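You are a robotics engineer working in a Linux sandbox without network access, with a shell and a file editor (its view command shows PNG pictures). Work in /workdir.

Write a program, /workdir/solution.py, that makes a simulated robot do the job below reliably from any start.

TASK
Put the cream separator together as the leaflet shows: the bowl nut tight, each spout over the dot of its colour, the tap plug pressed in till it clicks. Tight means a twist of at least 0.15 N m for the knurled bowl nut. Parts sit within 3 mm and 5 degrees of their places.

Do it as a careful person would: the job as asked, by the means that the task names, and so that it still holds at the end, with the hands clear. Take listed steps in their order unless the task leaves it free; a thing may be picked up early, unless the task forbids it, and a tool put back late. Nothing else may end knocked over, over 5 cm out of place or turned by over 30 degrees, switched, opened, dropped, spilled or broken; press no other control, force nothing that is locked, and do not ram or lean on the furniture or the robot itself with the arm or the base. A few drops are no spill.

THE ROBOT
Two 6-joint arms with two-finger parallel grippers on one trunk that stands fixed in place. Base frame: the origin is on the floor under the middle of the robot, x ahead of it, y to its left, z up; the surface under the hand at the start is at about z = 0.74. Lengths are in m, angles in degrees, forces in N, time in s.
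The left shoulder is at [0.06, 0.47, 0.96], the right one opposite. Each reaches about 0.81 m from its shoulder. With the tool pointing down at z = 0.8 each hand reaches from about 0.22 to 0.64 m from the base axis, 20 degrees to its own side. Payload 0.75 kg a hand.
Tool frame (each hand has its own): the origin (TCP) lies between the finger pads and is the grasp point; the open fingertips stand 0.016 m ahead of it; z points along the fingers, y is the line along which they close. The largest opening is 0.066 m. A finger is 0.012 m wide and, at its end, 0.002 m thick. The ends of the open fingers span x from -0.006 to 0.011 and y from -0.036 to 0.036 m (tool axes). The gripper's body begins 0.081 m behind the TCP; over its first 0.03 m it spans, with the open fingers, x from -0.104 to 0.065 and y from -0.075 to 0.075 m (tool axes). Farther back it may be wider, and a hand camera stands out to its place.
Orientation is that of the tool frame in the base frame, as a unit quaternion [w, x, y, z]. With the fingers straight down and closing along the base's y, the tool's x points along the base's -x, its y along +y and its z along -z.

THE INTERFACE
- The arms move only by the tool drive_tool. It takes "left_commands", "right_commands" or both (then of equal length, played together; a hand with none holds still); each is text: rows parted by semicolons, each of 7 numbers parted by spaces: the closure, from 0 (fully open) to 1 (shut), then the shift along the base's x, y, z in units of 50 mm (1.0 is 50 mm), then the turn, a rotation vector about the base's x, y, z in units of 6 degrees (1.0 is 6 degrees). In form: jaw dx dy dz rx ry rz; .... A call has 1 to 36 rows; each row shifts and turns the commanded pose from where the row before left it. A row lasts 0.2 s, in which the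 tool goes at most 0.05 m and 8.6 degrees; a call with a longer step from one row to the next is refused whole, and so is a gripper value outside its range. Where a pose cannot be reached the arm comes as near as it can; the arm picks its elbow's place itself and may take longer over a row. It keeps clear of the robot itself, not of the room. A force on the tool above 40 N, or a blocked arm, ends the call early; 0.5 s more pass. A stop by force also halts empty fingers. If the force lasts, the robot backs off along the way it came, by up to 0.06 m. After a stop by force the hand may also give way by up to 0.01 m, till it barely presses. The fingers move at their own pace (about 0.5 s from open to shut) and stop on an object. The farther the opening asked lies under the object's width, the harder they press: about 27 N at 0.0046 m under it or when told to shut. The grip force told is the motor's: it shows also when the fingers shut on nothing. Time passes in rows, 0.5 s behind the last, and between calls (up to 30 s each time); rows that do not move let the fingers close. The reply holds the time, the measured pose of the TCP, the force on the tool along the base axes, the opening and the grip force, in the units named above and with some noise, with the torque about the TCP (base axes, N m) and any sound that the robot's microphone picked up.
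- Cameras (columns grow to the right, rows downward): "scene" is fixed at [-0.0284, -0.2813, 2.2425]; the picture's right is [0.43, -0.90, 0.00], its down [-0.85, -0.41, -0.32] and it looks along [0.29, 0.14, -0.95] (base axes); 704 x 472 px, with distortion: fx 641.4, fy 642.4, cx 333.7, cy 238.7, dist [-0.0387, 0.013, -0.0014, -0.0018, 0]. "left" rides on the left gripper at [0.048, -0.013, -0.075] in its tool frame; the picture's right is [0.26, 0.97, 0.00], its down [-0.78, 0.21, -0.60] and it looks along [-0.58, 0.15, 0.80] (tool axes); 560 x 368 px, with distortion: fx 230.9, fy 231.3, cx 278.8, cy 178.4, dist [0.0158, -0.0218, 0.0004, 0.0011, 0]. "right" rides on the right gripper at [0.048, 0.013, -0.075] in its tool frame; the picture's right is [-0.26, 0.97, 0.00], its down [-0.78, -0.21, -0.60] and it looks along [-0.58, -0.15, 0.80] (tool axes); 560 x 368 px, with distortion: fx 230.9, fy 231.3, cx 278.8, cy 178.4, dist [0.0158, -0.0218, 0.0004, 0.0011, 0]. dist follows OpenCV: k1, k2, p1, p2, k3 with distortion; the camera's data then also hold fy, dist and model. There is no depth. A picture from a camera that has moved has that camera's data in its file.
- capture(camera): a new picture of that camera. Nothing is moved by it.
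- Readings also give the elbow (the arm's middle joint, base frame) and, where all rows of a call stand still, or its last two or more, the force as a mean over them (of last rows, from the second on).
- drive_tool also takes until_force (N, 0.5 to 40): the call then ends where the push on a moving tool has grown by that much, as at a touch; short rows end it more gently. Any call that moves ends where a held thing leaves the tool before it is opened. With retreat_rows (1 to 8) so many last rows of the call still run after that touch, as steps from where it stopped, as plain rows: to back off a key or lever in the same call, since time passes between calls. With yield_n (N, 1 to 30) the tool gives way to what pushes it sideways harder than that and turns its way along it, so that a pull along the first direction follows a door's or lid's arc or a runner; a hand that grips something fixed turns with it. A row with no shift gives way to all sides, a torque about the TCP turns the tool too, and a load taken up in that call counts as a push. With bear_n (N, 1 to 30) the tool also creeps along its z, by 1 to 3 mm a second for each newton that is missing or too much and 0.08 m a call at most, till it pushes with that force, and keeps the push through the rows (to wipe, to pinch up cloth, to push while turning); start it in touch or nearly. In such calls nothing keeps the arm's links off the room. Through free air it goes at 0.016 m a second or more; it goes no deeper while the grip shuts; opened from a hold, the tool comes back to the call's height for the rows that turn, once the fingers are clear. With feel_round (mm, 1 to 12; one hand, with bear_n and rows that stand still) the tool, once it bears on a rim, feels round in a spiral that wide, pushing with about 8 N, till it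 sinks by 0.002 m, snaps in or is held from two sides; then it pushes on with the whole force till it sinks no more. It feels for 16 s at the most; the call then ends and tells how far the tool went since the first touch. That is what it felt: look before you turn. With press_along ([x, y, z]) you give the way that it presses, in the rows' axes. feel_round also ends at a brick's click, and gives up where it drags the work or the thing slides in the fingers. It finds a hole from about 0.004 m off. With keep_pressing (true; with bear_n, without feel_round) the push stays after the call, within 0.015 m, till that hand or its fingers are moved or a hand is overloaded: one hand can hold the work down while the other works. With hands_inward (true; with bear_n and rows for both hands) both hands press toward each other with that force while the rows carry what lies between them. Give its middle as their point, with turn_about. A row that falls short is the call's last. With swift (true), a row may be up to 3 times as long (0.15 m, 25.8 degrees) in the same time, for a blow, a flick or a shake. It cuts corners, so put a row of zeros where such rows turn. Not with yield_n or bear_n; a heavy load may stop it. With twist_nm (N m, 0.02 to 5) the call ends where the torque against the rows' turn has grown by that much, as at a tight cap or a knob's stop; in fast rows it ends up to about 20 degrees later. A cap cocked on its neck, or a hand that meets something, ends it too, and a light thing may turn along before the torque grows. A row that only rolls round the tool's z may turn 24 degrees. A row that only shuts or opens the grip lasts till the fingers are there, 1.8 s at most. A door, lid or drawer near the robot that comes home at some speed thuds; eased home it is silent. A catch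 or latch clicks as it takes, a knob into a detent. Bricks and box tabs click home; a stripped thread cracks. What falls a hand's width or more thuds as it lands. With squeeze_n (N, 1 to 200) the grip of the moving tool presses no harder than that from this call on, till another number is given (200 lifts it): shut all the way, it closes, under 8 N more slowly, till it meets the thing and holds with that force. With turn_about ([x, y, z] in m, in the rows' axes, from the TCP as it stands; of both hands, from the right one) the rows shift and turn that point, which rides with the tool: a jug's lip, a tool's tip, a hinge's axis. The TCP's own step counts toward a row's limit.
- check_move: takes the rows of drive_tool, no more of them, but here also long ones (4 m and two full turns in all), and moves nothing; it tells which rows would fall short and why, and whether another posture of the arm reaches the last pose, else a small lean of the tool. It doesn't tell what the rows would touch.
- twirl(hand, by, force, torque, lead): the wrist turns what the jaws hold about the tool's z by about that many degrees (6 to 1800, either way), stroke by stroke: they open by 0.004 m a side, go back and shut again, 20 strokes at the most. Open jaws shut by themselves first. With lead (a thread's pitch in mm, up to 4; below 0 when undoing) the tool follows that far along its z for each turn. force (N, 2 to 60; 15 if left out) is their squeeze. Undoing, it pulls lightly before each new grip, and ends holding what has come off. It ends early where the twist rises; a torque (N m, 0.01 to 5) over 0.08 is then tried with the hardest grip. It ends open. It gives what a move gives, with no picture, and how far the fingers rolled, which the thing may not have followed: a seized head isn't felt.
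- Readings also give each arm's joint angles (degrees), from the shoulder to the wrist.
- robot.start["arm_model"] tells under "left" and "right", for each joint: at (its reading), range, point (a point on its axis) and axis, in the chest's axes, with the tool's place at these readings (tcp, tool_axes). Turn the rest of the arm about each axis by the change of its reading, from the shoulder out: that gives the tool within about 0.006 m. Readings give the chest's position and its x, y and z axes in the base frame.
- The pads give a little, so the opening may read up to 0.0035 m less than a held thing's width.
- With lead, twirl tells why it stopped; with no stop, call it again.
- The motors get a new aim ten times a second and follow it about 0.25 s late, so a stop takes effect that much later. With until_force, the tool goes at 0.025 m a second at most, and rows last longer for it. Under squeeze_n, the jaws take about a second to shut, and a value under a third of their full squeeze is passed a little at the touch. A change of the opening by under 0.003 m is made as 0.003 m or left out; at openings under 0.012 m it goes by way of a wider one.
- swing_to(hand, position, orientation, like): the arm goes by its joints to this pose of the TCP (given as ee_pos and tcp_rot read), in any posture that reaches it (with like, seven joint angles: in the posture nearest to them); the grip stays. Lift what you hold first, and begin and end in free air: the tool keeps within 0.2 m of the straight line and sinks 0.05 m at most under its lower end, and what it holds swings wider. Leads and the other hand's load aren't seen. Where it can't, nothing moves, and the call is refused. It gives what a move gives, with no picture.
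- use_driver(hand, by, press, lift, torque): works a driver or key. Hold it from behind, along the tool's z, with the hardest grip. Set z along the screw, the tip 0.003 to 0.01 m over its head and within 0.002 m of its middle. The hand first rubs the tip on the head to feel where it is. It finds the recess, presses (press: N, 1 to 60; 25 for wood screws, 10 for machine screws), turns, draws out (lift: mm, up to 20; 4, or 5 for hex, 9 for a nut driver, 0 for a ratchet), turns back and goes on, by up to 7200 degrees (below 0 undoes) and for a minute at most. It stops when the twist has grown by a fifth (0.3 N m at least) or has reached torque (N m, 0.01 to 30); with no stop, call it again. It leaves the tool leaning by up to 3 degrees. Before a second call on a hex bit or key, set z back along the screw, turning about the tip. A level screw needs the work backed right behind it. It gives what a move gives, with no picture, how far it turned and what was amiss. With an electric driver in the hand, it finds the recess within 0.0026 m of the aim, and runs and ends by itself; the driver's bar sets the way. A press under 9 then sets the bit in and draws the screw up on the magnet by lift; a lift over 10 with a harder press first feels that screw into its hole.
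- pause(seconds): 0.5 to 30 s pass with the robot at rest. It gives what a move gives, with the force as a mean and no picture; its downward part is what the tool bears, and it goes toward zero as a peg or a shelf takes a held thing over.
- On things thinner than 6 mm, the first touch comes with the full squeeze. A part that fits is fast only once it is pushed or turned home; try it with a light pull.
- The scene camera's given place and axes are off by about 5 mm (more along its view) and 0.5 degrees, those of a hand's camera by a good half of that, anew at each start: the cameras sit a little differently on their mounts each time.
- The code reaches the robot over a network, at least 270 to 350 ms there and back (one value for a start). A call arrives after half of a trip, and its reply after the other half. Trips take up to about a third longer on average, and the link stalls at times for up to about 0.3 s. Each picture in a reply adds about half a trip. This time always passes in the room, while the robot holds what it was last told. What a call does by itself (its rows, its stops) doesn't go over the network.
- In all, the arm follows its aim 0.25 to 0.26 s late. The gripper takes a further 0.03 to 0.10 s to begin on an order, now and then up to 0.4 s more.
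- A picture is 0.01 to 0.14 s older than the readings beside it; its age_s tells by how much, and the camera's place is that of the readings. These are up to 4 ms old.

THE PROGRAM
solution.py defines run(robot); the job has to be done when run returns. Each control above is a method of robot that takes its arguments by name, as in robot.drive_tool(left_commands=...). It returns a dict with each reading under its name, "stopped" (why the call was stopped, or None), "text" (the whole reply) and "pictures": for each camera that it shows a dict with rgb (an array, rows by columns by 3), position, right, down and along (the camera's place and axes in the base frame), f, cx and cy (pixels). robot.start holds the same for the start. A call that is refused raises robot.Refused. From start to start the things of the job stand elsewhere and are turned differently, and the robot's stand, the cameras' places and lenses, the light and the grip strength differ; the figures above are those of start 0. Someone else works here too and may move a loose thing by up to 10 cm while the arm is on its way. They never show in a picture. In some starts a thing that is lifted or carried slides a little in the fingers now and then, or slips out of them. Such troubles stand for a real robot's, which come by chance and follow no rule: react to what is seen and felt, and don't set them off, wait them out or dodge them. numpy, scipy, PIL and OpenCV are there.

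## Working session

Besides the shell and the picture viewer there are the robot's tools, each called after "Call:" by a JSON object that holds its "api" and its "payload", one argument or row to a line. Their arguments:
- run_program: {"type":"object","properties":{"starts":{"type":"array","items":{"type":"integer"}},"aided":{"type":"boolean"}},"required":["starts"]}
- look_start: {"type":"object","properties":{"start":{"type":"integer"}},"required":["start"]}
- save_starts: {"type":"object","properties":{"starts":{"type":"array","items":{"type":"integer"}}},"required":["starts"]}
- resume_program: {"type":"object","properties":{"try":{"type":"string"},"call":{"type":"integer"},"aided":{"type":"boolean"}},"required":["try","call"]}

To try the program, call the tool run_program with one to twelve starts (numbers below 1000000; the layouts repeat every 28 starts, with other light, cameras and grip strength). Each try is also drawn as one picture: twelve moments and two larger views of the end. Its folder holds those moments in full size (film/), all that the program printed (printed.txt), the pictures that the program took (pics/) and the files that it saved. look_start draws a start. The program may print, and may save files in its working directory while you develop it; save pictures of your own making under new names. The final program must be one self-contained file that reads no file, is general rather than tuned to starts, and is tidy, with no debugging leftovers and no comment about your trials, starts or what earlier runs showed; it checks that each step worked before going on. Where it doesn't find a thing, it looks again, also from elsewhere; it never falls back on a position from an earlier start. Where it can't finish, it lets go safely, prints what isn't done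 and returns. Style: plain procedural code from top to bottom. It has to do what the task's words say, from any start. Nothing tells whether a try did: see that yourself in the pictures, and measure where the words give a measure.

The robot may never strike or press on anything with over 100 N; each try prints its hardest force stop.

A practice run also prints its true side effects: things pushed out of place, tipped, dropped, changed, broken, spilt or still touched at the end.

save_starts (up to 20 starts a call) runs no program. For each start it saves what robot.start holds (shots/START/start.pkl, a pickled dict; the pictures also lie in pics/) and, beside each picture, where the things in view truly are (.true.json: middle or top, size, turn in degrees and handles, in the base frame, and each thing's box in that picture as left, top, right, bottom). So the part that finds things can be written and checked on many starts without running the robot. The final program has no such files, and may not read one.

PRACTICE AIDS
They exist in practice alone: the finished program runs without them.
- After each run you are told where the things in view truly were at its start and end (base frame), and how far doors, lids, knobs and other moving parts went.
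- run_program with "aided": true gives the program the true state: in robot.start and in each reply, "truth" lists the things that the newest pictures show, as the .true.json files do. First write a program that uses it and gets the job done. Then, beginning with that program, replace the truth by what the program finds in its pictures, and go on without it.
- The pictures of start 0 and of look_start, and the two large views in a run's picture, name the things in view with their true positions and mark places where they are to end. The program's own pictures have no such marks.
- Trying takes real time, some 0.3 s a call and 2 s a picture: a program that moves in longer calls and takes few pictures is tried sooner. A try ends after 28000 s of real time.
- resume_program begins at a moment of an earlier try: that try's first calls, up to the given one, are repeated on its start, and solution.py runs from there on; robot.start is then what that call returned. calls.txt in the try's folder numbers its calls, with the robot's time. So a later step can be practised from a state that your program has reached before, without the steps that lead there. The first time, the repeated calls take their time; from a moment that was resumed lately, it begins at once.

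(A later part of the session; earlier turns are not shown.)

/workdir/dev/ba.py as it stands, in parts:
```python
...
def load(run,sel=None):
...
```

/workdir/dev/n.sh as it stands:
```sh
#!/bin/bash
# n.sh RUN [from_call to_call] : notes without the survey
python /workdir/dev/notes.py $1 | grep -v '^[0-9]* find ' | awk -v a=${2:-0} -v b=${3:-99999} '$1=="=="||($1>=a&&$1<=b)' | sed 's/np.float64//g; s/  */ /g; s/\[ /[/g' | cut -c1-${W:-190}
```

```bash
cd /workdir; cat src/f_find.py; cat dev/showc.py dev/replies.py dev/truth.py
```

```text
# ---------------------------------------------------------------- finding things

RACK_LEVEL = {'ring': 18 * MM, 'disc': 19 * MM, 'top disc': 19 * MM}
TINT = {'stand': 'red', 'ring': 'red', 'blue spout': 'blue', 'yellow spout': 'yellow', 'top disc': 'yellow', 'nut': 'yellow',
        'disc': 'metal', 'base': 'metal', 'hood': 'metal', 'chamber': 'metal', 'tank': 'metal', 'float': 'white',
        'plug': 'white', 'holder': 'wood'}
DISCS = ['disc %d' % number for number in range(1, 7)]


def table_grid(pitch, height=0.0):
    x, y = np.meshgrid(np.arange(0.17, 0.82, pitch), np.arange(-0.76, 0.76, pitch), indexing='ij')
    return np.stack([x, y, np.full_like(x, TABLE + height)], -1)


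def to_pixels(view, points):
    return project(view, carry(invert(camera_pose(view)), points))


def hues(rgb):
    rgb = rgb.astype(np.float32) + 8
    return np.stack([np.log(rgb[..., 1] / rgb[..., 0]), np.log(rgb[..., 2] / rgb[..., 0]), np.log(rgb.max(-1))], -1)


def learn_table_colour(views):
    """Colours are judged against the table's, which undoes each camera's cast and the light's."""
    for hand, arm in ARMS.items():
        samples = []
        for view in views:
            if view['hand'] == hand:
                at = to_pixels(view, table_grid(0.01)[6:-14, 15:-15].reshape(-1, 3))
                samples.append(pixel_values(view['rgb'], at[pixel_values(view['clear'], at) > 0]))
        arm['table colour'] = np.median(hues(np.concatenate(samples)), 0)


def tint_map(view, tint):
    if tint not in view:
        green, blue, bright = np.moveaxis(hues(cv2.GaussianBlur(view['rgb'], (0, 0), 0.7)) - ARMS[view['hand']]['table colour'], -1, 0)
        view[tint] = (view['clear'] * {
            'red': (green < -0.45) & (bright > -1.2),
            'blue': (green > 0.4) & (blue > 1.2),
            'yellow': (green > -0.3) & (blue < 2.3 * np.clip(green, 0, 0.3) - 0.25) & (bright > -0.5),
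            'metal': (green > 0.05) & (blue > 0.2) & (blue < 1.0) & (bright > -0.9),
            'white': (green > 0.12) & (blue > 0.35) & (blue < 1.1) & (bright > -0.15),
            'wood': (np.abs(green) < 0.25) & (blue > -0.35) & (blue < 0.35),
            'pale': (green > 0.1) & (blue > 0.35) & (blue < 1.1) & (bright > -0.7),
            'black': (green > -0.25) * np.clip(-2 * bright - 0.8, 0, 1)}[tint]).astype(np.float32)
    return view[tint]


def tint_share(view, name, T):
    kind = THINGS[name]['kind']
    points = surface_points(kind, T)
    points = points[uncovered(view, name, points)]
    return pixel_values(tint_map(view, TINT[kind]), project(view, points)).mean() if len(points) else 0.0


def accept(view, name, fit, least):
    """Takes a fit into the filter if it is a good one."""
    good = fit is not None and (fit['shown'] > 0.25 or fit['count'] > 60) and fit['quality'] > least and fit['surprise'] < 30
    record('fit', name, fit and {k: v for k, v in fit.items()}, good)  #dbg
    if good:
        absorb(view, name, fit)
    return fit if good else None


def track(view, name, least=0.45, limit=60):
    return accept(view, name, fit_pose(view, name, limit=limit), least)


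def track_neighbours(view, skip=None):
    """Sharpens the arm's calibration on the things round about, and notes those that are plainly gone."""
    camera = camera_pose(view)[:3, 3]
    distances = {name: np.linalg.norm(pose_of(name, view)[:3, 3] - camera) for name, thing in THINGS.items()
                 if not thing['lost'] and thing['parent'] is None and name != skip}
    for name in sorted(distances, key=distances.get):
        fit = fit_pose(view, name) if distances[name] < 0.3 else None
        if fit and not accept(view, name, fit, 0.55) and name != 'stand':
            THINGS[name]['lost'] = fit['shown'] > 0.8 and fit['count'] > 40 and fit['quality'] < 0.26
            if THINGS[name]['lost']: note('gone', name, fit['quality'])  #dbg


def upright_candidates(view, kind, level):
    """Places on the table where a thing of this kind may stand, with their scores, best first."""
    room, tint = invert(camera_pose(view)), tint_map(view, TINT[kind])
    outline = SHAPES[kind][0]['outline']
    middle = outline[:, 1].max() / 2
    tiles = table_grid(0.05, level).reshape(-1, 3)
    near = cv2.blur(tint, (41, 41))
    inside = carry(room, tiles + middle * UP)
    tiles = tiles[(pixel_values(near, project(view, inside)) > 0.01) & (np.linalg.norm(inside, axis=1) < 0.5) & (inside[:, 2] > 0.05)]
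    offsets = np.stack(np.meshgrid(*[np.arange(-25, 26, 1.0) * MM] * 2, [0]), -1).reshape(-1, 3)
    found = []
    for tile in tiles:
        T = room @ frame(tile)
        points, tangents = visible_edges(view, kind, T, max(3.0, outline[:, 0].max() / (7 * MM)), 1)
        at, normals = edge_pixels(view, T, points, tangents)
        skin = project(view, surface_points(kind, T))
        centres = project(view, carry(T, offsets + middle * UP))
        shifts = np.rint(centres - centres[len(centres) // 2]).astype(int)
        reach = min(np.abs(shifts).max(), 50)
        share = sum_over_shifts([tint] * len(skin), skin, reach) / len(skin)
        if share.max() > 0.25:
            scores = cv2.dilate(match_scores(view, at, normals, reach), np.ones((2, 2))) * np.minimum(share / 0.4, 1)
            scores = pixel_values(scores, shifts + reach)
            found.append((scores.max(), frame(tile + offsets[scores.argmax()])))
    return sorted(found, key=lambda candidate: -candidate[0])


def ground(points):
    """The height of what a thing would lie on at these places: the table or the stand's plate."""
    x, y, _ = np.moveaxis(carry(invert(pose_of('stand')), points), -1, 0) / MM
    return TABLE + PLATE[2][1] * MM * ((x > PLATE[0][0]) & (x < PLATE[0][1]) & (np.abs(y) < PLATE[1][1]))


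def lying_plug(centre, yaw):
    """The plug's pose as it rests there with its head toward the yaw: its weight as low as the ground lets it be."""
    along, radius = np.array([[0, 8, 16, 26, 36, 46, 56, 64, 70, 76, 81], [4.4, 4.4, 7.6, 5, 5, 5, 5, 11.7, 11.7, 11.7, 11.7]]) * MM
    lowest = ground(centre + np.outer(along - 41 * MM, about_z(yaw)[:, 0])) + radius
    slopes = np.arange(-0.1, 0.3, 0.005)
    heights = (lowest - np.outer(slopes, along - 55 * MM)).max(1)
    slope = slopes[heights.argmin()]
    R = about_z(yaw) @ about_y(np.pi / 2 - slope)
    return frame(np.r_[centre[:2], heights.min() - 14 * MM * slope] - 41 * MM * R[:, 2], R)


def table_maps(views, grid, wanted):
    """The pictures merged on a grid over the table: how pale and how black each place is, and how well it shows."""
    sums = np.zeros((3,) + wanted.shape, np.float32)
    for view in views:
        points = carry(invert(camera_pose(view)), grid)
        distances = np.linalg.norm(points, axis=-1)
        shown = wanted & (distances < 0.48)
        shown[shown] = uncovered(view, None, points[shown])
        at = project(view, points).astype(np.float32)
        tints = [cv2.remap(tint_map(view, tint), at[..., 0], at[..., 1], cv2.INTER_LINEAR) for tint in ('pale', 'black')]
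        sums += np.array(tints + [np.ones(shown.shape)]) * shown * (0.25 / distances) ** 2
    return sums / (sums[2] + 0.1)


def stencil(reach, pitch, yaw):
    """Distances along and across a direction from the middle of a square of grid places, in mm."""
    x, y = np.mgrid[-reach:reach + 1, -reach:reach + 1] * pitch
    return x * np.cos(yaw) + y * np.sin(yaw), np.abs(y * np.cos(yaw) - x * np.sin(yaw))


def share(image, part):
    return cv2.filter2D(image, -1, part / part.sum())


def find_leaflet(views):
    """The leaflet is an obstacle. Its foot shows as a pale strip with bare table before it and at both ends."""
    STATE['leaflet'], grid, best = [], table_grid(5 * MM), 0.25
    pale, _, seen = table_maps(views, grid, grid[..., 0] > pose_of('stand')[0, 3])
    for yaw in np.arange(-20, 21, 2) * DEG:
        along, across = stencil(50, 5, yaw)
        strip, before = (along > 0) & (along < 25), (along > -25) & (along < 0) & (across < 210)
        scores = share(pale, strip & (across < 210)) * share(seen - pale, before) - 0.2 * share(pale, strip & (np.abs(across - 228) < 12))
        if scores.max() > best:
            best, foot = scores.max(), frame(grid.reshape(-1, 3)[scores.argmax()], about_z(yaw) @ about_y(12 * DEG))
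            STATE['leaflet'] = [box(foot, (-3, 60), (-215, 215), (0, 330))]
    note('leaflet', float(best), STATE['leaflet'] and (foot[:3, 3] - pose_of('stand')[:3, 3]) / MM)  #dbg


def find_plug(views):
    """Searches the table and the stand's plate for a pale stick with a black end."""
    grid, best = table_grid(2.5 * MM), 0.6
    grid[..., 2] = cv2.blur(ground(grid), (17, 17)) + 9 * MM
    bare = (np.abs(grid - pose_of('stand')[:3, 3] - [0.1, 0, 0]) < [0.29, 0.55, 1]).all(-1)
    for back, half in STATE['rack']:
        bare &= (np.abs(carry(back, grid)) > half + 4 * MM)[..., :2].any(-1)
    pale, black, seen = table_maps(views, grid, bare)
    for yaw in np.arange(0, 360, 7.5) * DEG:
        along, across = stencil(22, 2.5, yaw)
        shaft, head = (along > -40) & (along < 21) & (across < 3.5), (np.abs(along - 32) < 8) & (across < 9)
        beside = (along > -52) & (along < 21) & (across < 14) & ((across > 9) | (along < -44))
        stick = np.maximum(share(pale, shaft) - 1.5 * share(pale, beside), 0) / (0.25 + 0.75 * share(seen, shaft))
        scores = np.sqrt(stick * np.maximum(share(black - pale, head) + 0.15, 0) / (0.4 + 0.75 * share(seen, head)))
        if scores.max() > best:
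            best = scores.max()
            believe('plug', lying_plug(grid.reshape(-1, 3)[scores.argmax()], yaw), loose_spread('plug', 3))
    note('plug score', float(best), footprint('plug')[0] / MM, pose_of('plug')[:3, 2])  #dbg
    return known('plug')


def pipe_yaw(view, name, T, limit):
    """How far a spout's pipe has swung from the pose T, by where its colour shows round the cup, and how surely."""
    yaws, seen = np.arange(-limit, limit, 2) * DEG, invert(camera_pose(view)) @ T
    axis = carry(SHAPES[name][1]['place'], np.outer(np.arange(62, 114, 4) * MM, UP))
    points = np.concatenate([axis @ about_z(yaw).T for yaw in yaws])
    free = uncovered(view, name, carry(seen, points)) & ~hidden(points, invert(seen)[:3, 3], SHAPES[name][0]['outline'] * 1.06)
    coloured = pixel_values(tint_map(view, TINT[name]), project(view, carry(seen, points))) * free
    shares = coloured.reshape(len(yaws), -1).sum(1) / (free.reshape(len(yaws), -1).sum(1) + 3)
    shares = np.convolve(shares, [0.1, 0.25, 0.3, 0.25, 0.1], 'same')
    return yaws[shares.argmax()], shares.max()


def footprint(name):
    """Where a thing's middle is, and how far round that nothing else can stand."""
    kind = THINGS[name]['kind']
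    if kind == 'plug':
        return carry(pose_of(name), 41 * MM * UP), 8 * MM
    return pose_of(name)[:3, 3], SHAPES[kind][0]['outline'][:, 0].max()


def crowded(name):
    centre, radius = footprint(name)
    others = [footprint(other) for other, thing in THINGS.items() if other != name and not thing['lost'] and thing['parent'] is None]
    return any(np.linalg.norm((centre - middle)[:2]) < 0.8 * (radius + size) for middle, size in others)


def loose_spread(kind, sideways, disturbed=False):
    """How far a thing may be from where it is supposed to stand."""
    if kind == 'plug':
        return spread_of(sideways, 2.5, 5, 8) if disturbed else spread_of(sideways, 1, 2, 8)
    yaw = 3 if kind in DOTS else 0
    return spread_of(sideways, 4, 4, yaw) if disturbed else spread_of(sideways, 0.5 if kind in RACK_LEVEL else 0.2, 0.3, yaw)


def likeness(view, name, limit):
    """How well a picture shows a thing near where it is believed to be, with the fit; None if it would not show."""
    let_wander(view['hand'], view['q'])
    fit = fit_pose(view, name, limit=limit)
    if fit is None or fit['shown'] < 0.27:
        return None
    return fit['quality'] * min(fit['shown'] + 0.55, 1) * min(tint_share(view, name, fit['T']) / 0.35, 1) * (fit['surprise'] < 30), fit


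def witnesses(views, name):
    """The pictures that were taken near a thing, the nearest first."""
    distances = [np.linalg.norm(camera_pose(view)[:3, 3] - pose_of(name)[:3, 3]) for view in views]
    return [views[index] for index in np.argsort(distances) if distances[index] < 0.48]


def try_candidate(views, name, T, view, disturbed):
    """How well the pictures agree that a thing stands at this pose, and the pose made better."""
    kind = THINGS[name]['kind']
    believe(name, T, loose_spread(kind, 30, disturbed))
    if crowded(name):
        return None
    if name in DOTS:
        yaw, sureness = pipe_yaw(view, name, T, 184)
        believe(name, T @ frame(R=about_z(yaw)), loose_spread(kind, 30, disturbed))
        if sureness < 0.35:
            return None
    merit, fit = likeness(view, name, 5) or (0, None)
    if merit < 0.4:
        return 0, T
    step = STATE['P'] @ predict(view, name)[1].T @ fit['pull']
    T, merits = nudged(THINGS[name]['T'], step[THINGS[name]['slot']]), [merit]
    believe(name, T, loose_spread(kind, 2, disturbed))
    for other in witnesses([other for other in views if other is not view], name):
        if len(merits) < 4:
            merits += (likeness(other, name, 60) or ())[:1]
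    merits = sorted(merits)[-3:]
    return (sum(merits) + 0.2) / (len(merits) + 0.5), T


def find(views, name, least, disturbed=False):
    """Searches the pictures for a thing that is not known yet or no longer where it was."""
    if name == 'plug':
        return find_plug(views)
    thing, candidates = THINGS[name], []
    kind, last = thing['kind'], pose_of(name)
    for view, level in itertools.product(views, {RACK_LEVEL.get(kind, 0.0)} | ({0.0} if disturbed else set())):
        candidates += [(score, T, view) for score, T in upright_candidates(view, kind, level) if score > 0.07]
    tried = []
    for _, T, view in sorted(candidates, key=lambda candidate: -candidate[0]):
        repeats = [merit for merit, other, _ in tried if np.linalg.norm(other[:3, 3] - T[:3, 3]) < 0.015]
        result = None if len(repeats) > 1 or any(repeats) else try_candidate(views, name, T, view, disturbed)
        if result:
            tried.append((*result, view))
            if result[0] > 0.7 or len(tried) == 14:
                break
    merit, T, view = max(tried, key=lambda trial: trial[0], default=(0, None, None))
    record('find', name, [(round(t[0], 2), t[1][:2, 3].round(3)) for t in tried])  #dbg
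    believe(name, T if merit > least else last, loose_spread(kind, 30, disturbed))
    thing['lost'] = merit <= least
    if merit > least:
        for other in [view] + witnesses([other for other in views if other is not view], name):
            let_wander(other['hand'], other['q'])
            track(other, name, 0.5, 5 if other is view else 60)
    return merit > least


# showc.py RUN call,call,... [cols scale raw]  pictures by call number
exec(open('/workdir/dev/lib.py').read())
L=load_log(sys.argv[1]+'*'); idx=[i for i,e in enumerate(L) if e[0]=='picture']
if ':' in sys.argv[2]: a,b=map(int,sys.argv[2].split(':')); calls=range(a,b+1)
else: calls=[int(a) for a in sys.argv[2].split(',')]
cols=int(sys.argv[3]) if len(sys.argv)>3 else 3; scale=float(sys.argv[4]) if len(sys.argv)>4 else 1
ims=[]
for k,i in enumerate(idx):
    e=L[i]
    if e[5] in calls:
        fits=[f[2] for f in L[i+1:(idx+[len(L)])[k+1]] if f[0]=='fit' and f[2]][:14]
        ims.append(draw({'rgb':e[2]['rgb']},[] if 'raw' in sys.argv else fits,scale,0.6,f'c{e[5]} {e[1][0]}'))
mont(ims,cols,'/workdir/tmp/m.png')
# replies.py RUN from to [hand]
import pickle, sys, glob, numpy as np
L=pickle.load(open((glob.glob('/workdir/runs/'+sys.argv[1]) or glob.glob('/workdir/runs/'+sys.argv[1]+'*'))[0]+'/log.pkl','rb'))
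t0,t1=float(sys.argv[2]),float(sys.argv[3]); hs=sys.argv[4:] or ['left','right']
for e in L:
    if e[0]=='reply' and t0<=e[1]['time']<=t1:
        r=e[1]; print(r['time'], *['%s %s w%.1f g%.0f F%s'%(h[0],(np.array(r[h+'_ee_pos'])*1000).round(1),r[h+'_gripper_width']*1000,r[h+'_grip_force'],r[h+'_contact_force']) for h in hs], r.get('stopped') or '', r.get('heard') or '')
    if e[0]=='capture keys' and 'keys' in sys.argv: print(e[1])
# usage: truth.py RUN name...   prints a thing's true pose whenever it changes
import pickle, sys, glob
for d in glob.glob('/workdir/runs/' + sys.argv[1]) or sorted(glob.glob('/workdir/runs/%s*' % sys.argv[1])):
    print('==', d); last = {}; k = -1
    for e in pickle.load(open(d + '/log.pkl', 'rb')):
        if e[0] != 'picture': continue
        k += 1
        if not e[4]: continue
        for t in (e[4]['things'] if isinstance(e[4], dict) else e[4]):
            if any(n in t['name'] for n in sys.argv[2:]):
                v = (t['centre'][:2], t['foot_top_z'], t['yaw'], t['tilt'])
                if last.get(t['name']) != v: print(k, 'c%d' % e[5], t['name'], *v)
                last[t['name']] = v
```

```bash
cd /workdir; python dev/showc.py 021_start3 169,171,177,178 2 1.2; python dev/truth.py 021_start3 skim cream chamber | tail -22; python dev/notes.py 021_start3 | grep -a '^17[0-9] '; sed -n 165,180p runs/021_start3/calls.txt | cut -c1-260
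```

```text
42 c105 cream spout [0.385, -0.126] [0.879, 0.921] -130.0 0
46 c117 skim milk spout [0.385, -0.074] [0.829, 0.887] 127.0 0
46 c117 cream spout [0.388, -0.126] [0.879, 0.921] -124.0 0
50 c127 float chamber [0.577, -0.301] [0.788, 0.835] -44.0 1
51 c130 float chamber [0.405, -0.1] [0.942, 0.988] -29.0 0
52 c132 float chamber [0.405, -0.099] [0.942, 0.989] -29.0 0
53 c134 float chamber [0.405, -0.1] [0.923, 0.97] -29.0 0
54 c135 float chamber [0.405, -0.1] [0.922, 0.969] -29.0 0
55 c138 cream spout [0.388, -0.127] [0.879, 0.921] -124.0 0
55 c138 float chamber [0.405, -0.1] [0.913, 0.96] -28.0 0
56 c141 skim milk spout [0.376, -0.088] [0.829, 0.887] 156.0 0
56 c141 cream spout [0.403, -0.133] [0.879, 0.921] -94.0 0
56 c141 float chamber [0.405, -0.1] [0.913, 0.959] -27.0 0
60 c154 skim milk spout [0.386, -0.074] [0.829, 0.887] 127.0 0
60 c154 cream spout [0.388, -0.126] [0.879, 0.921] -122.0 0
60 c154 float chamber [0.405, -0.098] [0.913, 0.959] -54.0 0
63 c163 skim milk spout [0.386, -0.075] [0.829, 0.887] 127.0 0
63 c163 cream spout [0.386, -0.125] [0.879, 0.921] -129.0 0
63 c163 float chamber [0.405, -0.1] [0.913, 0.959] -61.0 0
69 c177 skim milk spout [0.376, -0.089] [0.829, 0.887] 159.0 0
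69 c177 cream spout [0.384, 0.012] [0.742, 0.907] 129.0 121
69 c177 float chamber [0.361, 0.034] [0.745, 0.819] 29.0 166
171 pipe r yellow spout 0.00 0.74 (0.64, 72, 45.9)
171 turned yellow spout [ 0.4  0.7  0.3 -4. ]
177 pipe l blue spout 34.00 0.78 (0.61, 53, 27.1)
177 turned blue spout [ 1.   0.2  0.4 34.2]
178 pipe r yellow spout 0.00 0.07 (0.25, 72, 5.2)
178 post right 1 12
165 363.4 s capture
166 364.1 s capture
167 369.9 s drive_tool
168 370.3 s capture
169 370.9 s capture
170 376.9 s drive_tool
171 377.2 s capture
172 380.2 s drive_tool
173 381.6 s drive_tool
174 383.5 s drive_tool
175 384.9 s drive_tool
176 387.6 s drive_tool
177 387.9 s capture
178 388.5 s capture
179 391.3 s drive_tool
180 391.7 s capture
```

View /workdir/tmp/m.png

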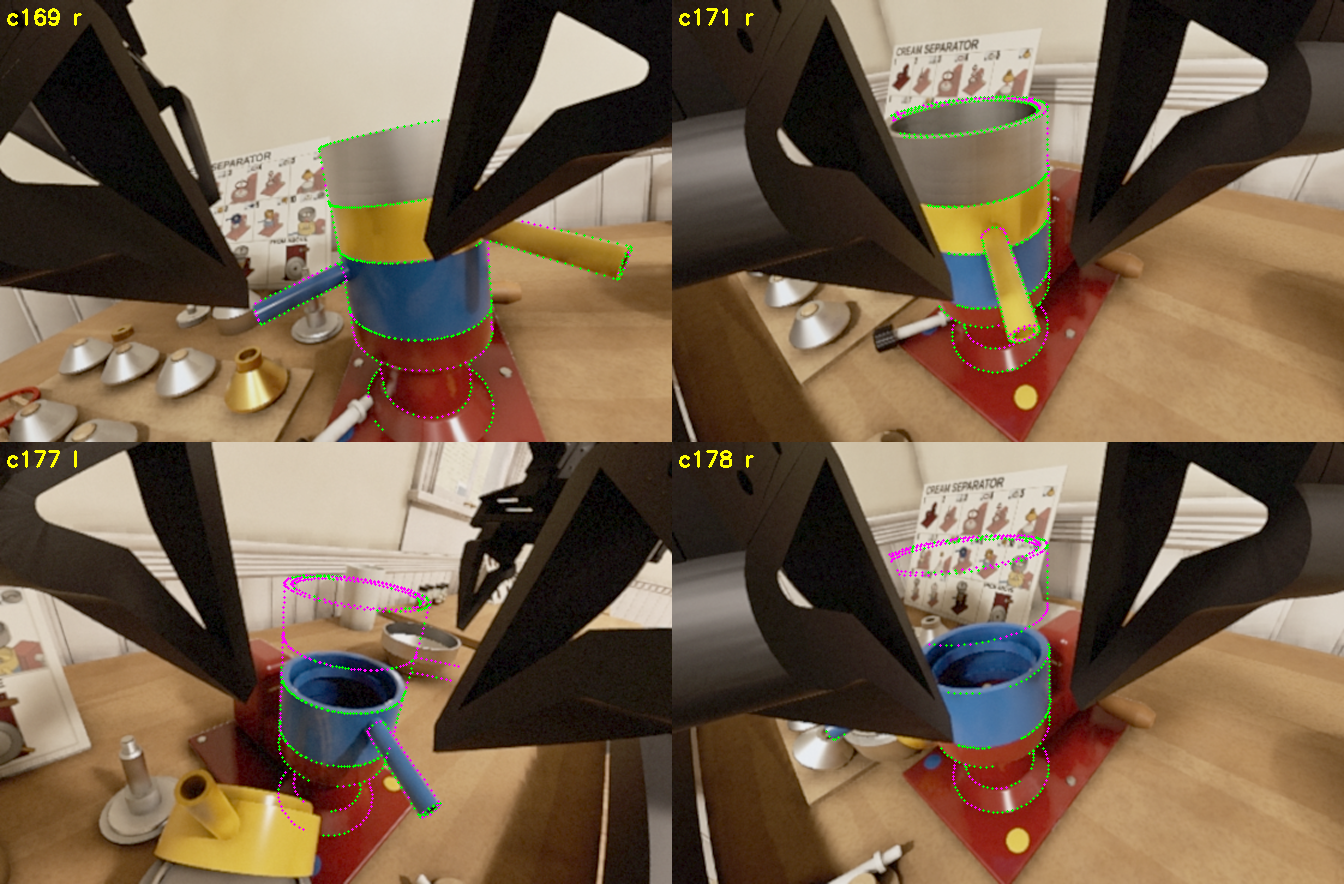

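```bash
cd /workdir; python dev/replies.py 021_start3 376 389 right; echo; python dev/replies.py 021_start3 343 360 right; grep -a '17[2-6] ' runs/021_start3/calls.txt | head; python - <<'E'
import pickle
L=pickle.load(open('/workdir/runs/021_start3/log.pkl','rb'))
for e in L:
    if e[0]=='reply' and 376<=e[1]['time']<=389: print(e[1]['text'][:900]); print()
E
```

```text
376.9 r [ 331.2 -191.6  941.6] w45.0 g0 F[-5.9, -4.9, -0.4]  
380.2 r [ 340.9 -180.9  898.4] w45.0 g0 F[1.1, 3.0, 5.6]  
381.6 r [ 340.5 -181.4  897.3] w22.0 g0 F[1.7, 2.5, 4.5]  
383.5 r [ 348.2 -186.4  897.4] w22.0 g1 F[-7.8, -6.3, -0.6]  
384.9 r [ 349.1 -186.4  897.3] w45.0 g0 F[-8.4, -6.8, -1.1]  
387.6 r [ 340.6 -199.8  939.5] w45.0 g0 F[-0.6, 1.4, -7.9]  

343.1 r [ 343.7 -218.1  997.8] w66.0 g0 F[5.3, 3.2, -0.2]  
345.5 r [ 343.6 -218.2  997.9] w66.0 g0 F[5.1, 3.9, 0.1]  
349.7 r [ 344.  -201.1  939. ] w45.0 g0 F[1.9, 0.2, 5.5]  
353.0 r [ 350.2 -188.1  898.3] w45.0 g0 F[-0.9, -1.0, 2.8]  
354.4 r [ 350. -188.  898.] w22.0 g0 F[0.2, -2.1, 3.9]  
356.3 r [ 344.1 -182.   900.4] w22.0 g0 F[8.6, 7.2, -2.8]  
357.7 r [ 343.1 -182.3  900.2] w45.0 g0 F[9.3, 8.0, -1.3]  
172 380.2 s drive_tool
173 381.6 s drive_tool
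174 383.5 s drive_tool
175 384.9 s drive_tool
176 387.6 s drive_tool
time: 376.9
left_ee_pos: [0.3216, -0.0003, 0.9576]
left_tcp_rot: [0.214, 0.502, 0.829, -0.124]
left_contact_force: [1.8, -3.7, -3.7]
left_wrist_torque: [-0.12, -0.04, -0.01]
left_gripper_width: 0.066
left_grip_force: 0.0
left_joint angles: [60.8, 19.5, 0.0, 87.9, 0.3, 43.9, -1.7]
left_elbow: [0.1358, 0.3339, 1.223]
right_ee_pos: [0.3312, -0.1916, 0.9416]
right_tcp_rot: [0.156, -0.446, 0.879, 0.061]
right_contact_force: [-5.9, -4.9, -0.4]
right_wrist_torque: [-0.09, -0.04, -0.01]
right_gripper_width: 0.045
right_grip_force: 0.0
right_joint angles: [45.3, -1.3, 0.0, 117.2, 1.4, 44.8, -9.4]
right_elbow: [0.0971, -0.4319, 1.2611]
right joints allow a turn about the tool's z of: [180.0, -160.0]
chest position: [0.0, -0.0, 0.9599]
chest axes: [[1.0, 0.0, 0.0], [0.0, 1.0, 0.0], [0.0, 0.0, 1.0]]

time: 380.2
left_ee_pos: [0.3217, -0.0004, 0.9589]
left_tcp_rot: [0.215, 0.502, 0.828, -0.125]
left_contact_force: [2.6, -3.8, -1.1]
left_wrist_torque: [-0.09, -0.01, 0.03]
left_gripper_width: 0.066
left_grip_force: 0.1
left_joint angles: [60.9, 19.4, 0.0, 87.9, 0.2, 44.0, -1.7]
left_elbow: [0.1358, 0.3339, 1.223]
right_ee_pos: [0.3409, -0.1809, 0.8984]
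right_tcp_rot: [0.154, -0.446, 0.879, 0.064]
right_contact_force: [1.1, 3.0, 5.6]
right_wrist_torque: [-0.26, 0.17, 0.04]
right_gripper_width: 0.045
right_grip_force: 0.0
right_joint angles: [45.1, 5.4, 0.0, 118.2, 2.5, 37.3, -10.6]
right_elbow: [0.122, -0.408, 1.253]
right joints allow a turn about the tool's z of: [180.0, -160.0]
chest position: [0.0, -0.0, 0.9599]
chest axes: [[1.0, 0.0, 0.0], [0.0, 1.0, 0.0], [0.0, 0.0, 1.0]]

time: 381.6
left_ee_pos: [0.3217, -0.0005, 0.9592]
left_tcp_rot: [0.215, 0.502, 0.828, -0.125]
left_contact_force: [2.5, -4.0, -2.3]
left_mean force: [2.54, -4.13, -2.5]
left_wrist_torque: [-0.06, -0.02, 0.05]
left_gripper_width: 0.066
left_grip_force: 0.1
left_joint angles: [60.9, 19.4, 0.0, 87.9, 0.2, 44.0, -1.7]
left_elbow: [0.1358, 0.3339, 1.223]
right_ee_pos: [0.3405, -0.1814, 0.8973]
right_tcp_rot: [0.154, -0.447, 0.879, 0.064]
right_contact_force: [1.7, 2.5, 4.5]
right_mean force: [1.42, 2.94, 5.07]
right_wrist_torque: [-0.21, 0.15, 0.02]
right_gripper_width: 0.022
right_grip_force: 0.0
right_joint angles: [45.0, 5.4, 0.0, 118.4, 2.6, 37.0, -10.7]
right_elbow: [0.122, -0.408, 1.253]
right joints allow a turn about the tool's z of: [180.0, -160.0]
chest position: [0.0, -0.0, 0.9599]
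chest axes: [[1.0, 0.0, 0.0], [0.0, 1.0, 0.0], [0.0, 0.0, 1.0]]

time: 383.5
left_ee_pos: [0.3215, -0.0005, 0.9594]
left_tcp_rot: [0.216, 0.502, 0.828, -0.124]
left_contact_force: [2.6, -3.6, -2.2]
left_wrist_torque: [-0.1, 0.02, 0.03]
left_gripper_width: 0.066
left_grip_force: 0.0
left_joint angles: [60.9, 19.4, 0.0, 87.9, 0.2, 44.0, -1.7]
left_elbow: [0.1358, 0.3339, 1.223]
right_ee_pos: [0.3482, -0.1864, 0.8974]
right_tcp_rot: [0.151, -0.491, 0.855, 0.074]
right_contact_force: [-7.8, -6.3, -0.6]
right_wrist_torque: [0.03, -0.17, 0.04]
right_gripper_width: 0.022
right_grip_force: 1.4
right_joint angles: [42.3, 5.9, 0.0, 117.7, 7.3, 37.8, -22.5]
right_elbow: [0.127, -0.4091, 1.2521]
right joints allow a turn about the tool's z of: [190.0, -150.0]
chest position: [0.0, -0.0, 0.9599]
chest axes: [[1.0, 0.0, 0.0], [0.0, 1.0, 0.0], [0.0, 0.0, 1.0]]

time: 384.9
left_ee_pos: [0.3215, -0.0006, 0.9597]
left_tcp_rot: [0.216, 0.502, 0.828, -0.125]
left_contact_force: [1.6, -4.4, -2.0]
left_mean force: [2.41, -3.77, -2.19]
left_wrist_torque: [-0.07, 0.01, 0.05]
left_gripper_width: 0.066
left_grip_force: 0.0
left_joint angles: [60.9, 19.3, 0.0, 87.9, 0.2, 44.0, -1.7]
left_elbow: [0.1358, 0.3339, 1.223]
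right_ee_pos: [0.3491, -0.1864, 0.8973]
right_tcp_rot: [0.148, -0.492, 0.855, 0.074]
right_contact_force: [-8.4, -6.8, -1.1]
right_mean force: [-8.71, -6.51, -0.96]
right_wrist_torque: [0.08, -0.24, -0.03]
right_gripper_width: 0.045
right_grip_force: 0.1
right_joint angles: [42.2, 6.2, 0.0, 117.4, 7.3, 38.2, -22.6]
right_elbow: [0.1281, -0.4078, 1.2521]
right joints allow a turn about the tool's z of: [190.0, -150.0]
chest position: [0.0, -0.0, 0.9599]
chest axes: [[1.0, 0.0, 0.0], [0.0, 1.0, 0.0], [0.0, 0.0, 1.0]]

time: 387.6
left_ee_pos: [0.3215, -0.0007, 0.9602]
left_tcp_rot: [0.216, 0.502, 0.828, -0.125]
left_contact_force: [2.3, -3.5, -1.8]
left_wrist_torque: [-0.04, 0.0, 0.03]
left_gripper_width: 0.066
left_grip_force: 0.0
left_joint angles: [60.9, 19.3, 0.0, 87.9, 0.2, 44.0, -1.7]
left_elbow: [0.1361, 0.3344, 1.224]
right_ee_pos: [0.3406, -0.1998, 0.9395]
right_tcp_rot: [0.149, -0.493, 0.854, 0.074]
right_contact_force: [-0.6, 1.4, -7.9]
right_wrist_torque: [0.21, -0.17, -0.03]
right_gripper_width: 0.045
right_grip_force: 0.1
right_joint angles: [41.4, -0.5, 0.0, 116.7, 6.9, 45.5, -22.7]
right_elbow: [0.1032, -0.432, 1.261]
right joints allow a turn about the tool's z of: [190.0, -150.0]
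chest position: [0.0, -0.0, 0.9599]
chest axes: [[1.0, 0.0, 0.0], [0.0, 1.0, 0.0], [0.0, 0.0, 1.0]]
```

```bash
cd /workdir; ls runs | tr '\n' ' '; cat > dev/spins.py <<'E'
import pickle, sys, glob
import numpy as np
for d in sorted(sum([glob.glob('/workdir/runs/%s*' % r) for r in sys.argv[1:]], [])):
    try: L = pickle.load(open(d + '/log.pkl', 'rb'))
    except Exception as e: continue
    print('==', d); last = {}; notes = []; lastcall = 0
    for e in L:
        if e[0] == 'note': notes.append(e[2][:22])
        if e[0] != 'picture' or len(e) < 6 or not e[4]: continue
        things = e[4]['things'] if isinstance(e[4], dict) else e[4]
        now = {k: t for t in things for k, n in (('B', 'skim'), ('Y', 'cream spout'), ('C', 'chamber'), ('T', 'tank')) if n in t['name'] and 'plug' not in t['name']}
        homes = {'B': .829, 'Y': .879, 'C': .913, 'T': .951}
        out = []
        for k, t in now.items():
            on = abs(t['foot_top_z'][0] - homes[k]) < 0.0025
            if k in last and last[k][0]:
                dy = (t['yaw'] - last[k][1] + 180) % 360 - 180
                if abs(dy) > 1.5 or not on: out.append('%s %d>%d%s' % (k, last[k][1], t['yaw'], '' if on else ' OFF z%.3f tilt%d' % (t['foot_top_z'][0], t['tilt'])))
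            last[k] = on, t['yaw']
        if out: print('  c%d-%d' % (lastcall, e[5]), '; '.join(out), '|', ' '.join('%s%d' % (k, v[1]) for k, v in last.items() if v[0]), '|', notes[-1:])
        lastcall = e[5]
E
python dev/spins.py 01 02
```

```text
002_start1 004_start0 005_start0 006_start1 006_start2 006_start3 007_start1 008_start18 008_start2 008_start7 009_start2 010_start2 011_start2 012_start2 013_start2 014_start2 014_start3 014_start7 015_start2 016_start0 016_start18 016_start2 016_start23 016_start27 016_start7 017_start2 017_start23 017_start7 018_start0 018_start13 018_start15 018_start17 018_start18 018_start2 018_start23 018_start24 018_start27 018_start5 018_start7 018_start8 019_start10 019_start11 019_start12 019_start14 019_start16 019_start19 019_start25 019_start26 019_start3 019_start4 019_start6 019_start9 020_start10 020_start16 020_start2 020_start24 020_start27 020_start3 020_start6 020_start9 021_start10 021_start2 021_start24 021_start27 021_start3 021_start6 == /workdir/runs/010_start2
== /workdir/runs/011_start2
== /workdir/runs/012_start2
== /workdir/runs/013_start2
== /workdir/runs/014_start2
== /workdir/runs/014_start3
== /workdir/runs/014_start7
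== /workdir/runs/015_start2
== /workdir/runs/016_start0
  c82-86 B 124>128 | B128 Y-120 C-37 | ['down to -3.00 [0.8 1.3']
  c104-110 B 128>137; Y -120>-108; C -37>-19 | B137 Y-108 C-19 | ['down to 1.00 [ 1.  -1.']
  c110-115 B 137>143; Y -108>-102; C -19>-11 | B143 Y-102 C-11 | ['held home [1.6 3.5 0.7']
  c126-133 B 143>174; Y -102>-79; C -11>7 | B174 Y-79 C7 T173 | ['down to -3.00 [3.9 1.5']
  c133-138 B 174>176; Y -79>157 OFF z0.733 tilt160; C 7>-109 OFF z0.740 tilt180; T 173>-140 OFF z0.704 tilt45 | B176 | ['held home [ 7.9 10.5  ']
  c140-148 B 176>-164 OFF z0.701 tilt65 |  | ['closed [ 0.2  0.8 -1.4']
== /workdir/runs/016_start18
  c63-67 B 126>101 | B101 Y-129 | ['down to -3.20 [-0.9  1']
  c87-92 B 101>104 | B104 Y-128 C-38 | ['held home [ 1.  -0.2  ']
== /workdir/runs/016_start2
  c127-131 B 126>133; Y -126>-118; C 148>152 | B133 Y-118 C152 T-113 | ['down to -3.00 [-0.5  0']
  c131-136 B 133>135 | B135 Y-117 C151 T-113 | ['held home [ 1.  -2.5  ']
  c162-164 Y -117>-117 OFF z0.876 tilt3 | B135 C151 T-113 | ['press 25 [12.9  0.   1']
  c164-166 T -113>-113 OFF z0.947 tilt4 | B135 C151 | ['press 30 [24.4 -0.2  2']
== /workdir/runs/016_start23
  c67-72 B 128>162 OFF z0.811 tilt14; Y -126>-114 OFF z0.853 tilt14 |  | ['held home [1.6 3.1 0. ']
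== /workdir/runs/016_start27
  c42-47 B 120>132 OFF z0.820 tilt13 |  | ['held home [ 0.8 -0.3  ']
  c84-89 Y -126>-128 | B132 Y-128 C-116 | ['held home [0.7 2.1 0.3']
== /workdir/runs/016_start7
  c89-94 Y -118>-121 | B126 Y-121 C-175 | ['held home [2.4 6.  0.6']
== /workdir/runs/017_start2
== /workdir/runs/017_start23
  c52-58 B 129>126 | B126 | ['watch l blue spout 0.6']
  c85-91 Y -127>-124 | B125 Y-124 | ['watch r yellow spout 0']
== /workdir/runs/017_start7
  c54-60 B 137>120 OFF z0.825 tilt8 |  | ['watch l blue spout 0.4']
== /workdir/runs/018_start0
  c116-123 Y -124>-122 | B130 Y-122 | ['post left 8 [ 4.2  8.6']
== /workdir/runs/018_start13
== /workdir/runs/018_start15
== /workdir/runs/018_start17
== /workdir/runs/018_start18
  c146-148 Y -125>-127 | B125 Y-127 C-40 | ['down to 2.00 [-0.4 -0.']
  c168-171 B 125>98; Y -127>-154; C -40>-58 | B98 Y-154 C-58 T-13 | ['down to 1.50 [-1.2  0.']
  c171-173 T -13>-13 OFF z0.960 tilt0 | B98 Y-154 C-58 | ['watch l tank 0.77 [Non']
  c183-189 B 98>124; Y -154>-131; C -58>-36; T -13>8 | B124 Y-131 C-36 T8 | ['post right 0 [ 9.4  8.']
  c203-210 Y -131>-127; C -36>-32; T 9>13 | B124 Y-127 C-32 T13 | ['post left 9 [ 9.2  8.9']
  c218-222 T 13>10 OFF z0.969 tilt0 | B124 Y-127 C-33 | ['closed [-0.2 -0.4  0.9']
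  c242-246 T 10>8 OFF z0.969 tilt0 | B123 Y-128 C-34 | ['closed [0.3 0.2 0.6] a']
== /workdir/runs/018_start2
== /workdir/runs/018_start23
== /workdir/runs/018_start24
  c81-87 Y -128>-126 | B125 Y-126 | ['post left 0 [10.2  9. ']
  c134-136 B 125>145 OFF z0.824 tilt13; Y -126>-104 OFF z0.859 tilt13; C -66>-25 OFF z0.908 tilt13 |  | ['down to 2.00 [ 0.3 -2.']
  c140-142 B 147>145 OFF z0.825 tilt10; C -32>-36 OFF z0.908 tilt10 |  | ['watch r float None [No']
== /workdir/runs/018_start27
== /workdir/runs/018_start5
== /workdir/runs/018_start7
== /workdir/runs/018_start8
== /workdir/runs/019_start10
== /workdir/runs/019_start11
== /workdir/runs/019_start12
== /workdir/runs/019_start14
== /workdir/runs/019_start16
== /workdir/runs/019_start19
== /workdir/runs/019_start25
== /workdir/runs/019_start26
== /workdir/runs/019_start3
== /workdir/runs/019_start4
== /workdir/runs/019_start6
== /workdir/runs/019_start9
== /workdir/runs/021_start10
  c109-112 B 125>121; Y -126>-131 | B121 Y-131 C-21 | ['watch l chamber 0.62 [']
  c118-124 B 121>124; Y -131>-128; C -21>-24 | B124 Y-128 C-24 | ['turned blue spout [ 1.']
  c127-133 B 124>140; Y -128>-122; C -24>-22 | B140 Y-122 C-22 | ['turned yellow spout [ ']
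  c136-142 B 140>127; Y -122>-134; C -22>-35 | B127 Y-134 C-35 | ['turned blue spout [ 1.']
  c145-151 Y -134>-127; C -35>-28 | B127 Y-127 C-28 | ['turned yellow spout [ ']
== /workdir/runs/021_start2
  c81-87 Y -132>-127 | B126 Y-127 | ['turned yellow spout [ ']
  c105-108 B 126>110; Y -127>-142 | B110 Y-142 | ['down to 1.50 [ 1.1 -0.']
  c117-123 B 110>123; Y -142>-130; C 178>-170 | B123 Y-130 C-170 | ['turned blue spout [  0']
  c126-132 Y -130>-126; C -170>-167 | B123 Y-126 C-167 | ['turned yellow spout [ ']
  c202-210 B 123>115; Y -126>-136; C -167>-172 | B115 Y-136 C-172 T-114 | ['post left 2 7']
  c223-229 T -114>-114 OFF z1.020 tilt8 | B115 Y-137 C-172 | ['draw out [-26. -15.   ']
  c257-263 T -100>-101 OFF z1.105 tilt0 | B115 Y-137 C-173 | ["TROUBLE fit_part ('plu"]
== /workdir/runs/021_start24
== /workdir/runs/021_start27
  c78-84 B 128>126 | B126 | ['turned blue spout [2.6']
  c137-140 B 126>134; Y -124>-116 | B134 Y-116 C-131 | ['down to 1.50 [ 0.6 -1.']
  c148-154 B 134>127; Y -116>-123; C -131>-138 | B127 Y-123 C-138 | ['turned blue spout [1.4']
== /workdir/runs/021_start3
  c81-83 B 126>130; Y -129>-127 OFF z0.888 tilt0 | B130 | ['watch l yellow spout 0']
  c99-105 B 130>126; Y -127>-130 | B126 Y-130 | ['pipe l blue spout 0.00']
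  c111-117 Y -130>-124 | B127 Y-124 | ['turned yellow spout [ ']
  c138-141 B 127>156; Y -124>-94 | B156 Y-94 C-27 | ['watch l chamber 0.56 [']
  c148-154 B 156>127; Y -94>-122; C -27>-54 | B127 Y-122 C-54 | ['turned blue spout [ 1.']
  c157-163 Y -122>-129; C -54>-61 | B127 Y-129 C-61 | ['turned yellow spout [0']
  c171-177 B 127>159; Y -129>129 OFF z0.742 tilt121; C -61>29 OFF z0.745 tilt166 | B159 | ['turned yellow spout [ ']
== /workdir/runs/021_start6
  c95-102 Y -132>-126 | B125 Y-126 | ['post left 2 11']
  c164-167 B 125>131; Y -127>-122; C 30>32 | B131 Y-122 C32 T-84 | ['down to 1.50 [-0.1 -1.']
  c178-182 C 32>30; T -84>-95 | B132 Y-121 C30 T-95 | ['TROUBLE set_spouts () ']
  c191-195 B 132>127; Y -121>-80 OFF z0.875 tilt10; C 30>178 OFF z0.730 tilt33; T -95>-28 OFF z0.711 tilt27 | B127 | ['TROUBLE set_spouts () ']
```

```bash
cd /workdir; W=170 dev/n.sh 021_start6 155 215 | head -70; sed -n 168,196p runs/021_start6/calls.txt | tr '\n' ';'
```

```text
== /workdir/runs/021_start6
156 sight tank 0.82 moved [0.2 -1.4 1.7 0.8 -0.2 -0.8] [None, None, None, None, None] w 2.20
159 sight tank 0.80 moved [0.1 -0.1 -0. -0.1 0. -0.4] [None, None, None, None, None] w 2.20
159 post left 4 6
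161 watch l tank 0.78 [None, None, 0.89, 0.77, None] [1.2 28.1 0.4 0. ] [1.6 28.5 0.4 0. ]
163 sight tank 0.82 moved [-0. -0.1 0. -0.2 -0. -0.5] [None, None, None, None, None] w 2.20
164 watch l tank 0.83 [None, None, 0.92, 0.86, None] [0.8 10.9 0.5 0. ] [0.5 11. 0.5 0. ]
165 down to 4.00 [-0.5 -1.1 3. ] [1.6, 4.1, 3.9]
166 down to 1.50 [-0.1 -1.4 0.7] [3.5, 2.9, 6.6]
167 watch l tank 0.62 [None, None, None, None, None] [1.5 0.7 0.3 0. ] [1. 1.2 0.2 0. ]
169 post left 8 9
171 inspect l tank 0.78 [None, None, 0.82, None, None] [0.2 1.3 0.1 0. ]
171 DONE fit the tank [('skim milk ', [0.384, -0.026], [0.829, 0.887], 131.0, 0), ('cream spou', [0.389, -0.078], [0.879, 0.921], -122.0, 0), ('milk tank', [0.407, -0.051
171 CHECKPOINT 8 fit the tank
171 post left 4 5
173 pipe l blue spout 6.00 0.80 (0.78, 58, 39.8)
173 turned blue spout [0.4 0.2 0.1 5.8]
173 post right 1 9
175 pipe r yellow spout 0.00 0.79 (0.73, 53, 37.7)
175 turned yellow spout [1.2 0.4 0. 2.9]
175 turn spout blue spout left 5.63 0.00 2.11
178 pipe l blue spout 0.00 0.81 (0.82, 68, 59.4)
178 turned blue spout [0.2 0.1 0.2 5.9]
181 TROUBLE set_spouts () stopped in row 2 (left hand): the held thing left the tool; the commanded pose is now the measured one 
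188 pipe l blue spout 0.00 0.79 (0.69, 58, 46.5)
188 turned blue spout [0.3 0.1 0.2 6.5]
189 pipe r yellow spout 2.00 0.77 (0.71, 53, 39.4)
189 turned yellow spout [1. 0.4 0.1 4.3]
189 turn spout blue spout left 6.43 0.00 2.12
191 pipe l blue spout 0.00 0.81 (0.81, 69, 57.8)
191 turned blue spout [0.4 0. 0.2 7. ]
194 TROUBLE set_spouts () stopped in row 6 (left hand): the held thing left the tool; the commanded pose is now the measured one 
201 pipe l blue spout 14.00 0.81 (0.43, 67, 12.6)
201 pipe l blue spout 0.00 0.81 (0.82, 64, 56.3)
201 turned blue spout [0.4 0. 0.2 2.7]
202 pipe r yellow spout 46.00 0.80 (0.42, 33, 18.3)
202 turned yellow spout [1. 0.4 0.1 52.2]
202 turn spout blue spout left 2.62 0.00 2.12
204 pipe l blue spout 0.00 0.81 (0.81, 69, 57.9)
204 turned blue spout [0.4 0. 0.2 2.6]
210 pipe l blue spout 0.00 0.81 (0.76, 66, 57.1)
210 turned blue spout [0.4 -0. 0.2 0.3]
211 pipe r yellow spout -4.00 0.81 (0.42, 33, 15.6)
211 pipe r yellow spout 0.00 0.81 (0.42, 33, 15.6)
211 post right 14 6
213 pipe r yellow spout -2.00 0.79 (0.4, 55, 26.5)
213 pipe r yellow spout 0.00 0.79 (0.4, 55, 25.7)
214 pipe r yellow spout -2.00 0.79 (0.4, 55, 24.0)
214 pipe r yellow spout 0.00 0.79 (0.4, 55, 24.8)
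214 no post left
168 377.0 s drive_tool;169 379.4 s drive_tool;170 384.1 s drive_tool;171 384.5 s capture;172 391.9 s drive_tool;173 392.3 s capture;174 396.2 s drive_tool;175 396.6 s capture;176 405.2 s drive_tool;177 407.3 s drive_tool;178 407.6 s capture;179 410.6 s drive_tool;180 412.2 s drive_tool;181 413.7 s drive_tool;182 414.1 s capture;183 414.6 s capture;184 416.0 s drive_tool;185 417.3 s drive_tool;186 418.8 s drive_tool;187 422.0 s drive_tool;188 422.3 s capture;189 423.0 s capture;190 425.6 s drive_tool;191 425.9 s capture;192 428.9 s drive_tool;193 431.1 s drive_tool;194 433.8 s drive_tool;195 434.2 s capture;196 434.7 s capture;
```

```bash
cd /workdir; python dev/replies.py 021_start6 404 435 left; python dev/showc.py 021_start6 178,182,183,191,195,196 3 0.9
```

```text
405.2 l [307.2  66.4 905.6] w44.6 g0 F[-1.4, 6.5, 2.1]  
407.3 l [302.3  46.8 900.3] w44.6 g0 F[-3.0, 11.3, 2.2]  
410.6 l [333.6  32.7 875.7] w44.6 g0 F[-4.5, 10.9, 3.4]  
412.2 l [332.9  30.5 875.7] w23.0 g10 F[-6.2, 9.0, 4.0]  
413.7 l [333.   31.6 874.3] w20.7 g2 F[-0.4, 1.1, -0.6] stopped in row 2 (left hand): the held thing left the tool; the commanded pose is now the measured one 
416.0 l [333.   31.6 874.2] w20.5 g2 F[-0.2, 2.8, -0.9]  
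417.3 l [332.9  31.5 874.2] w20.5 g2 F[-1.0, 2.0, -1.0]  
418.8 l [333.1  31.3 874.5] w32.6 g0 F[0.0, 2.5, 0.5]  
422.0 l [333.4  32.4 931.2] w32.6 g0 F[0.9, 0.6, -7.0]  
425.6 l [298.7  41.6 904. ] w44.6 g0 F[1.9, -1.4, 4.7]  
428.9 l [333.5  31.5 874.3] w44.6 g0 F[-4.6, 11.2, 4.0]  
431.1 l [332.7  30.2 874.3] w23.0 g6 F[-4.7, 13.8, 3.6]  
433.8 l [340.1  36.2 873.8] w22.0 g3 F[-1.7, 2.8, -0.8] stopped in row 6 (left hand): the held thing left the tool; the commanded pose is now the measured one thud, thud
```

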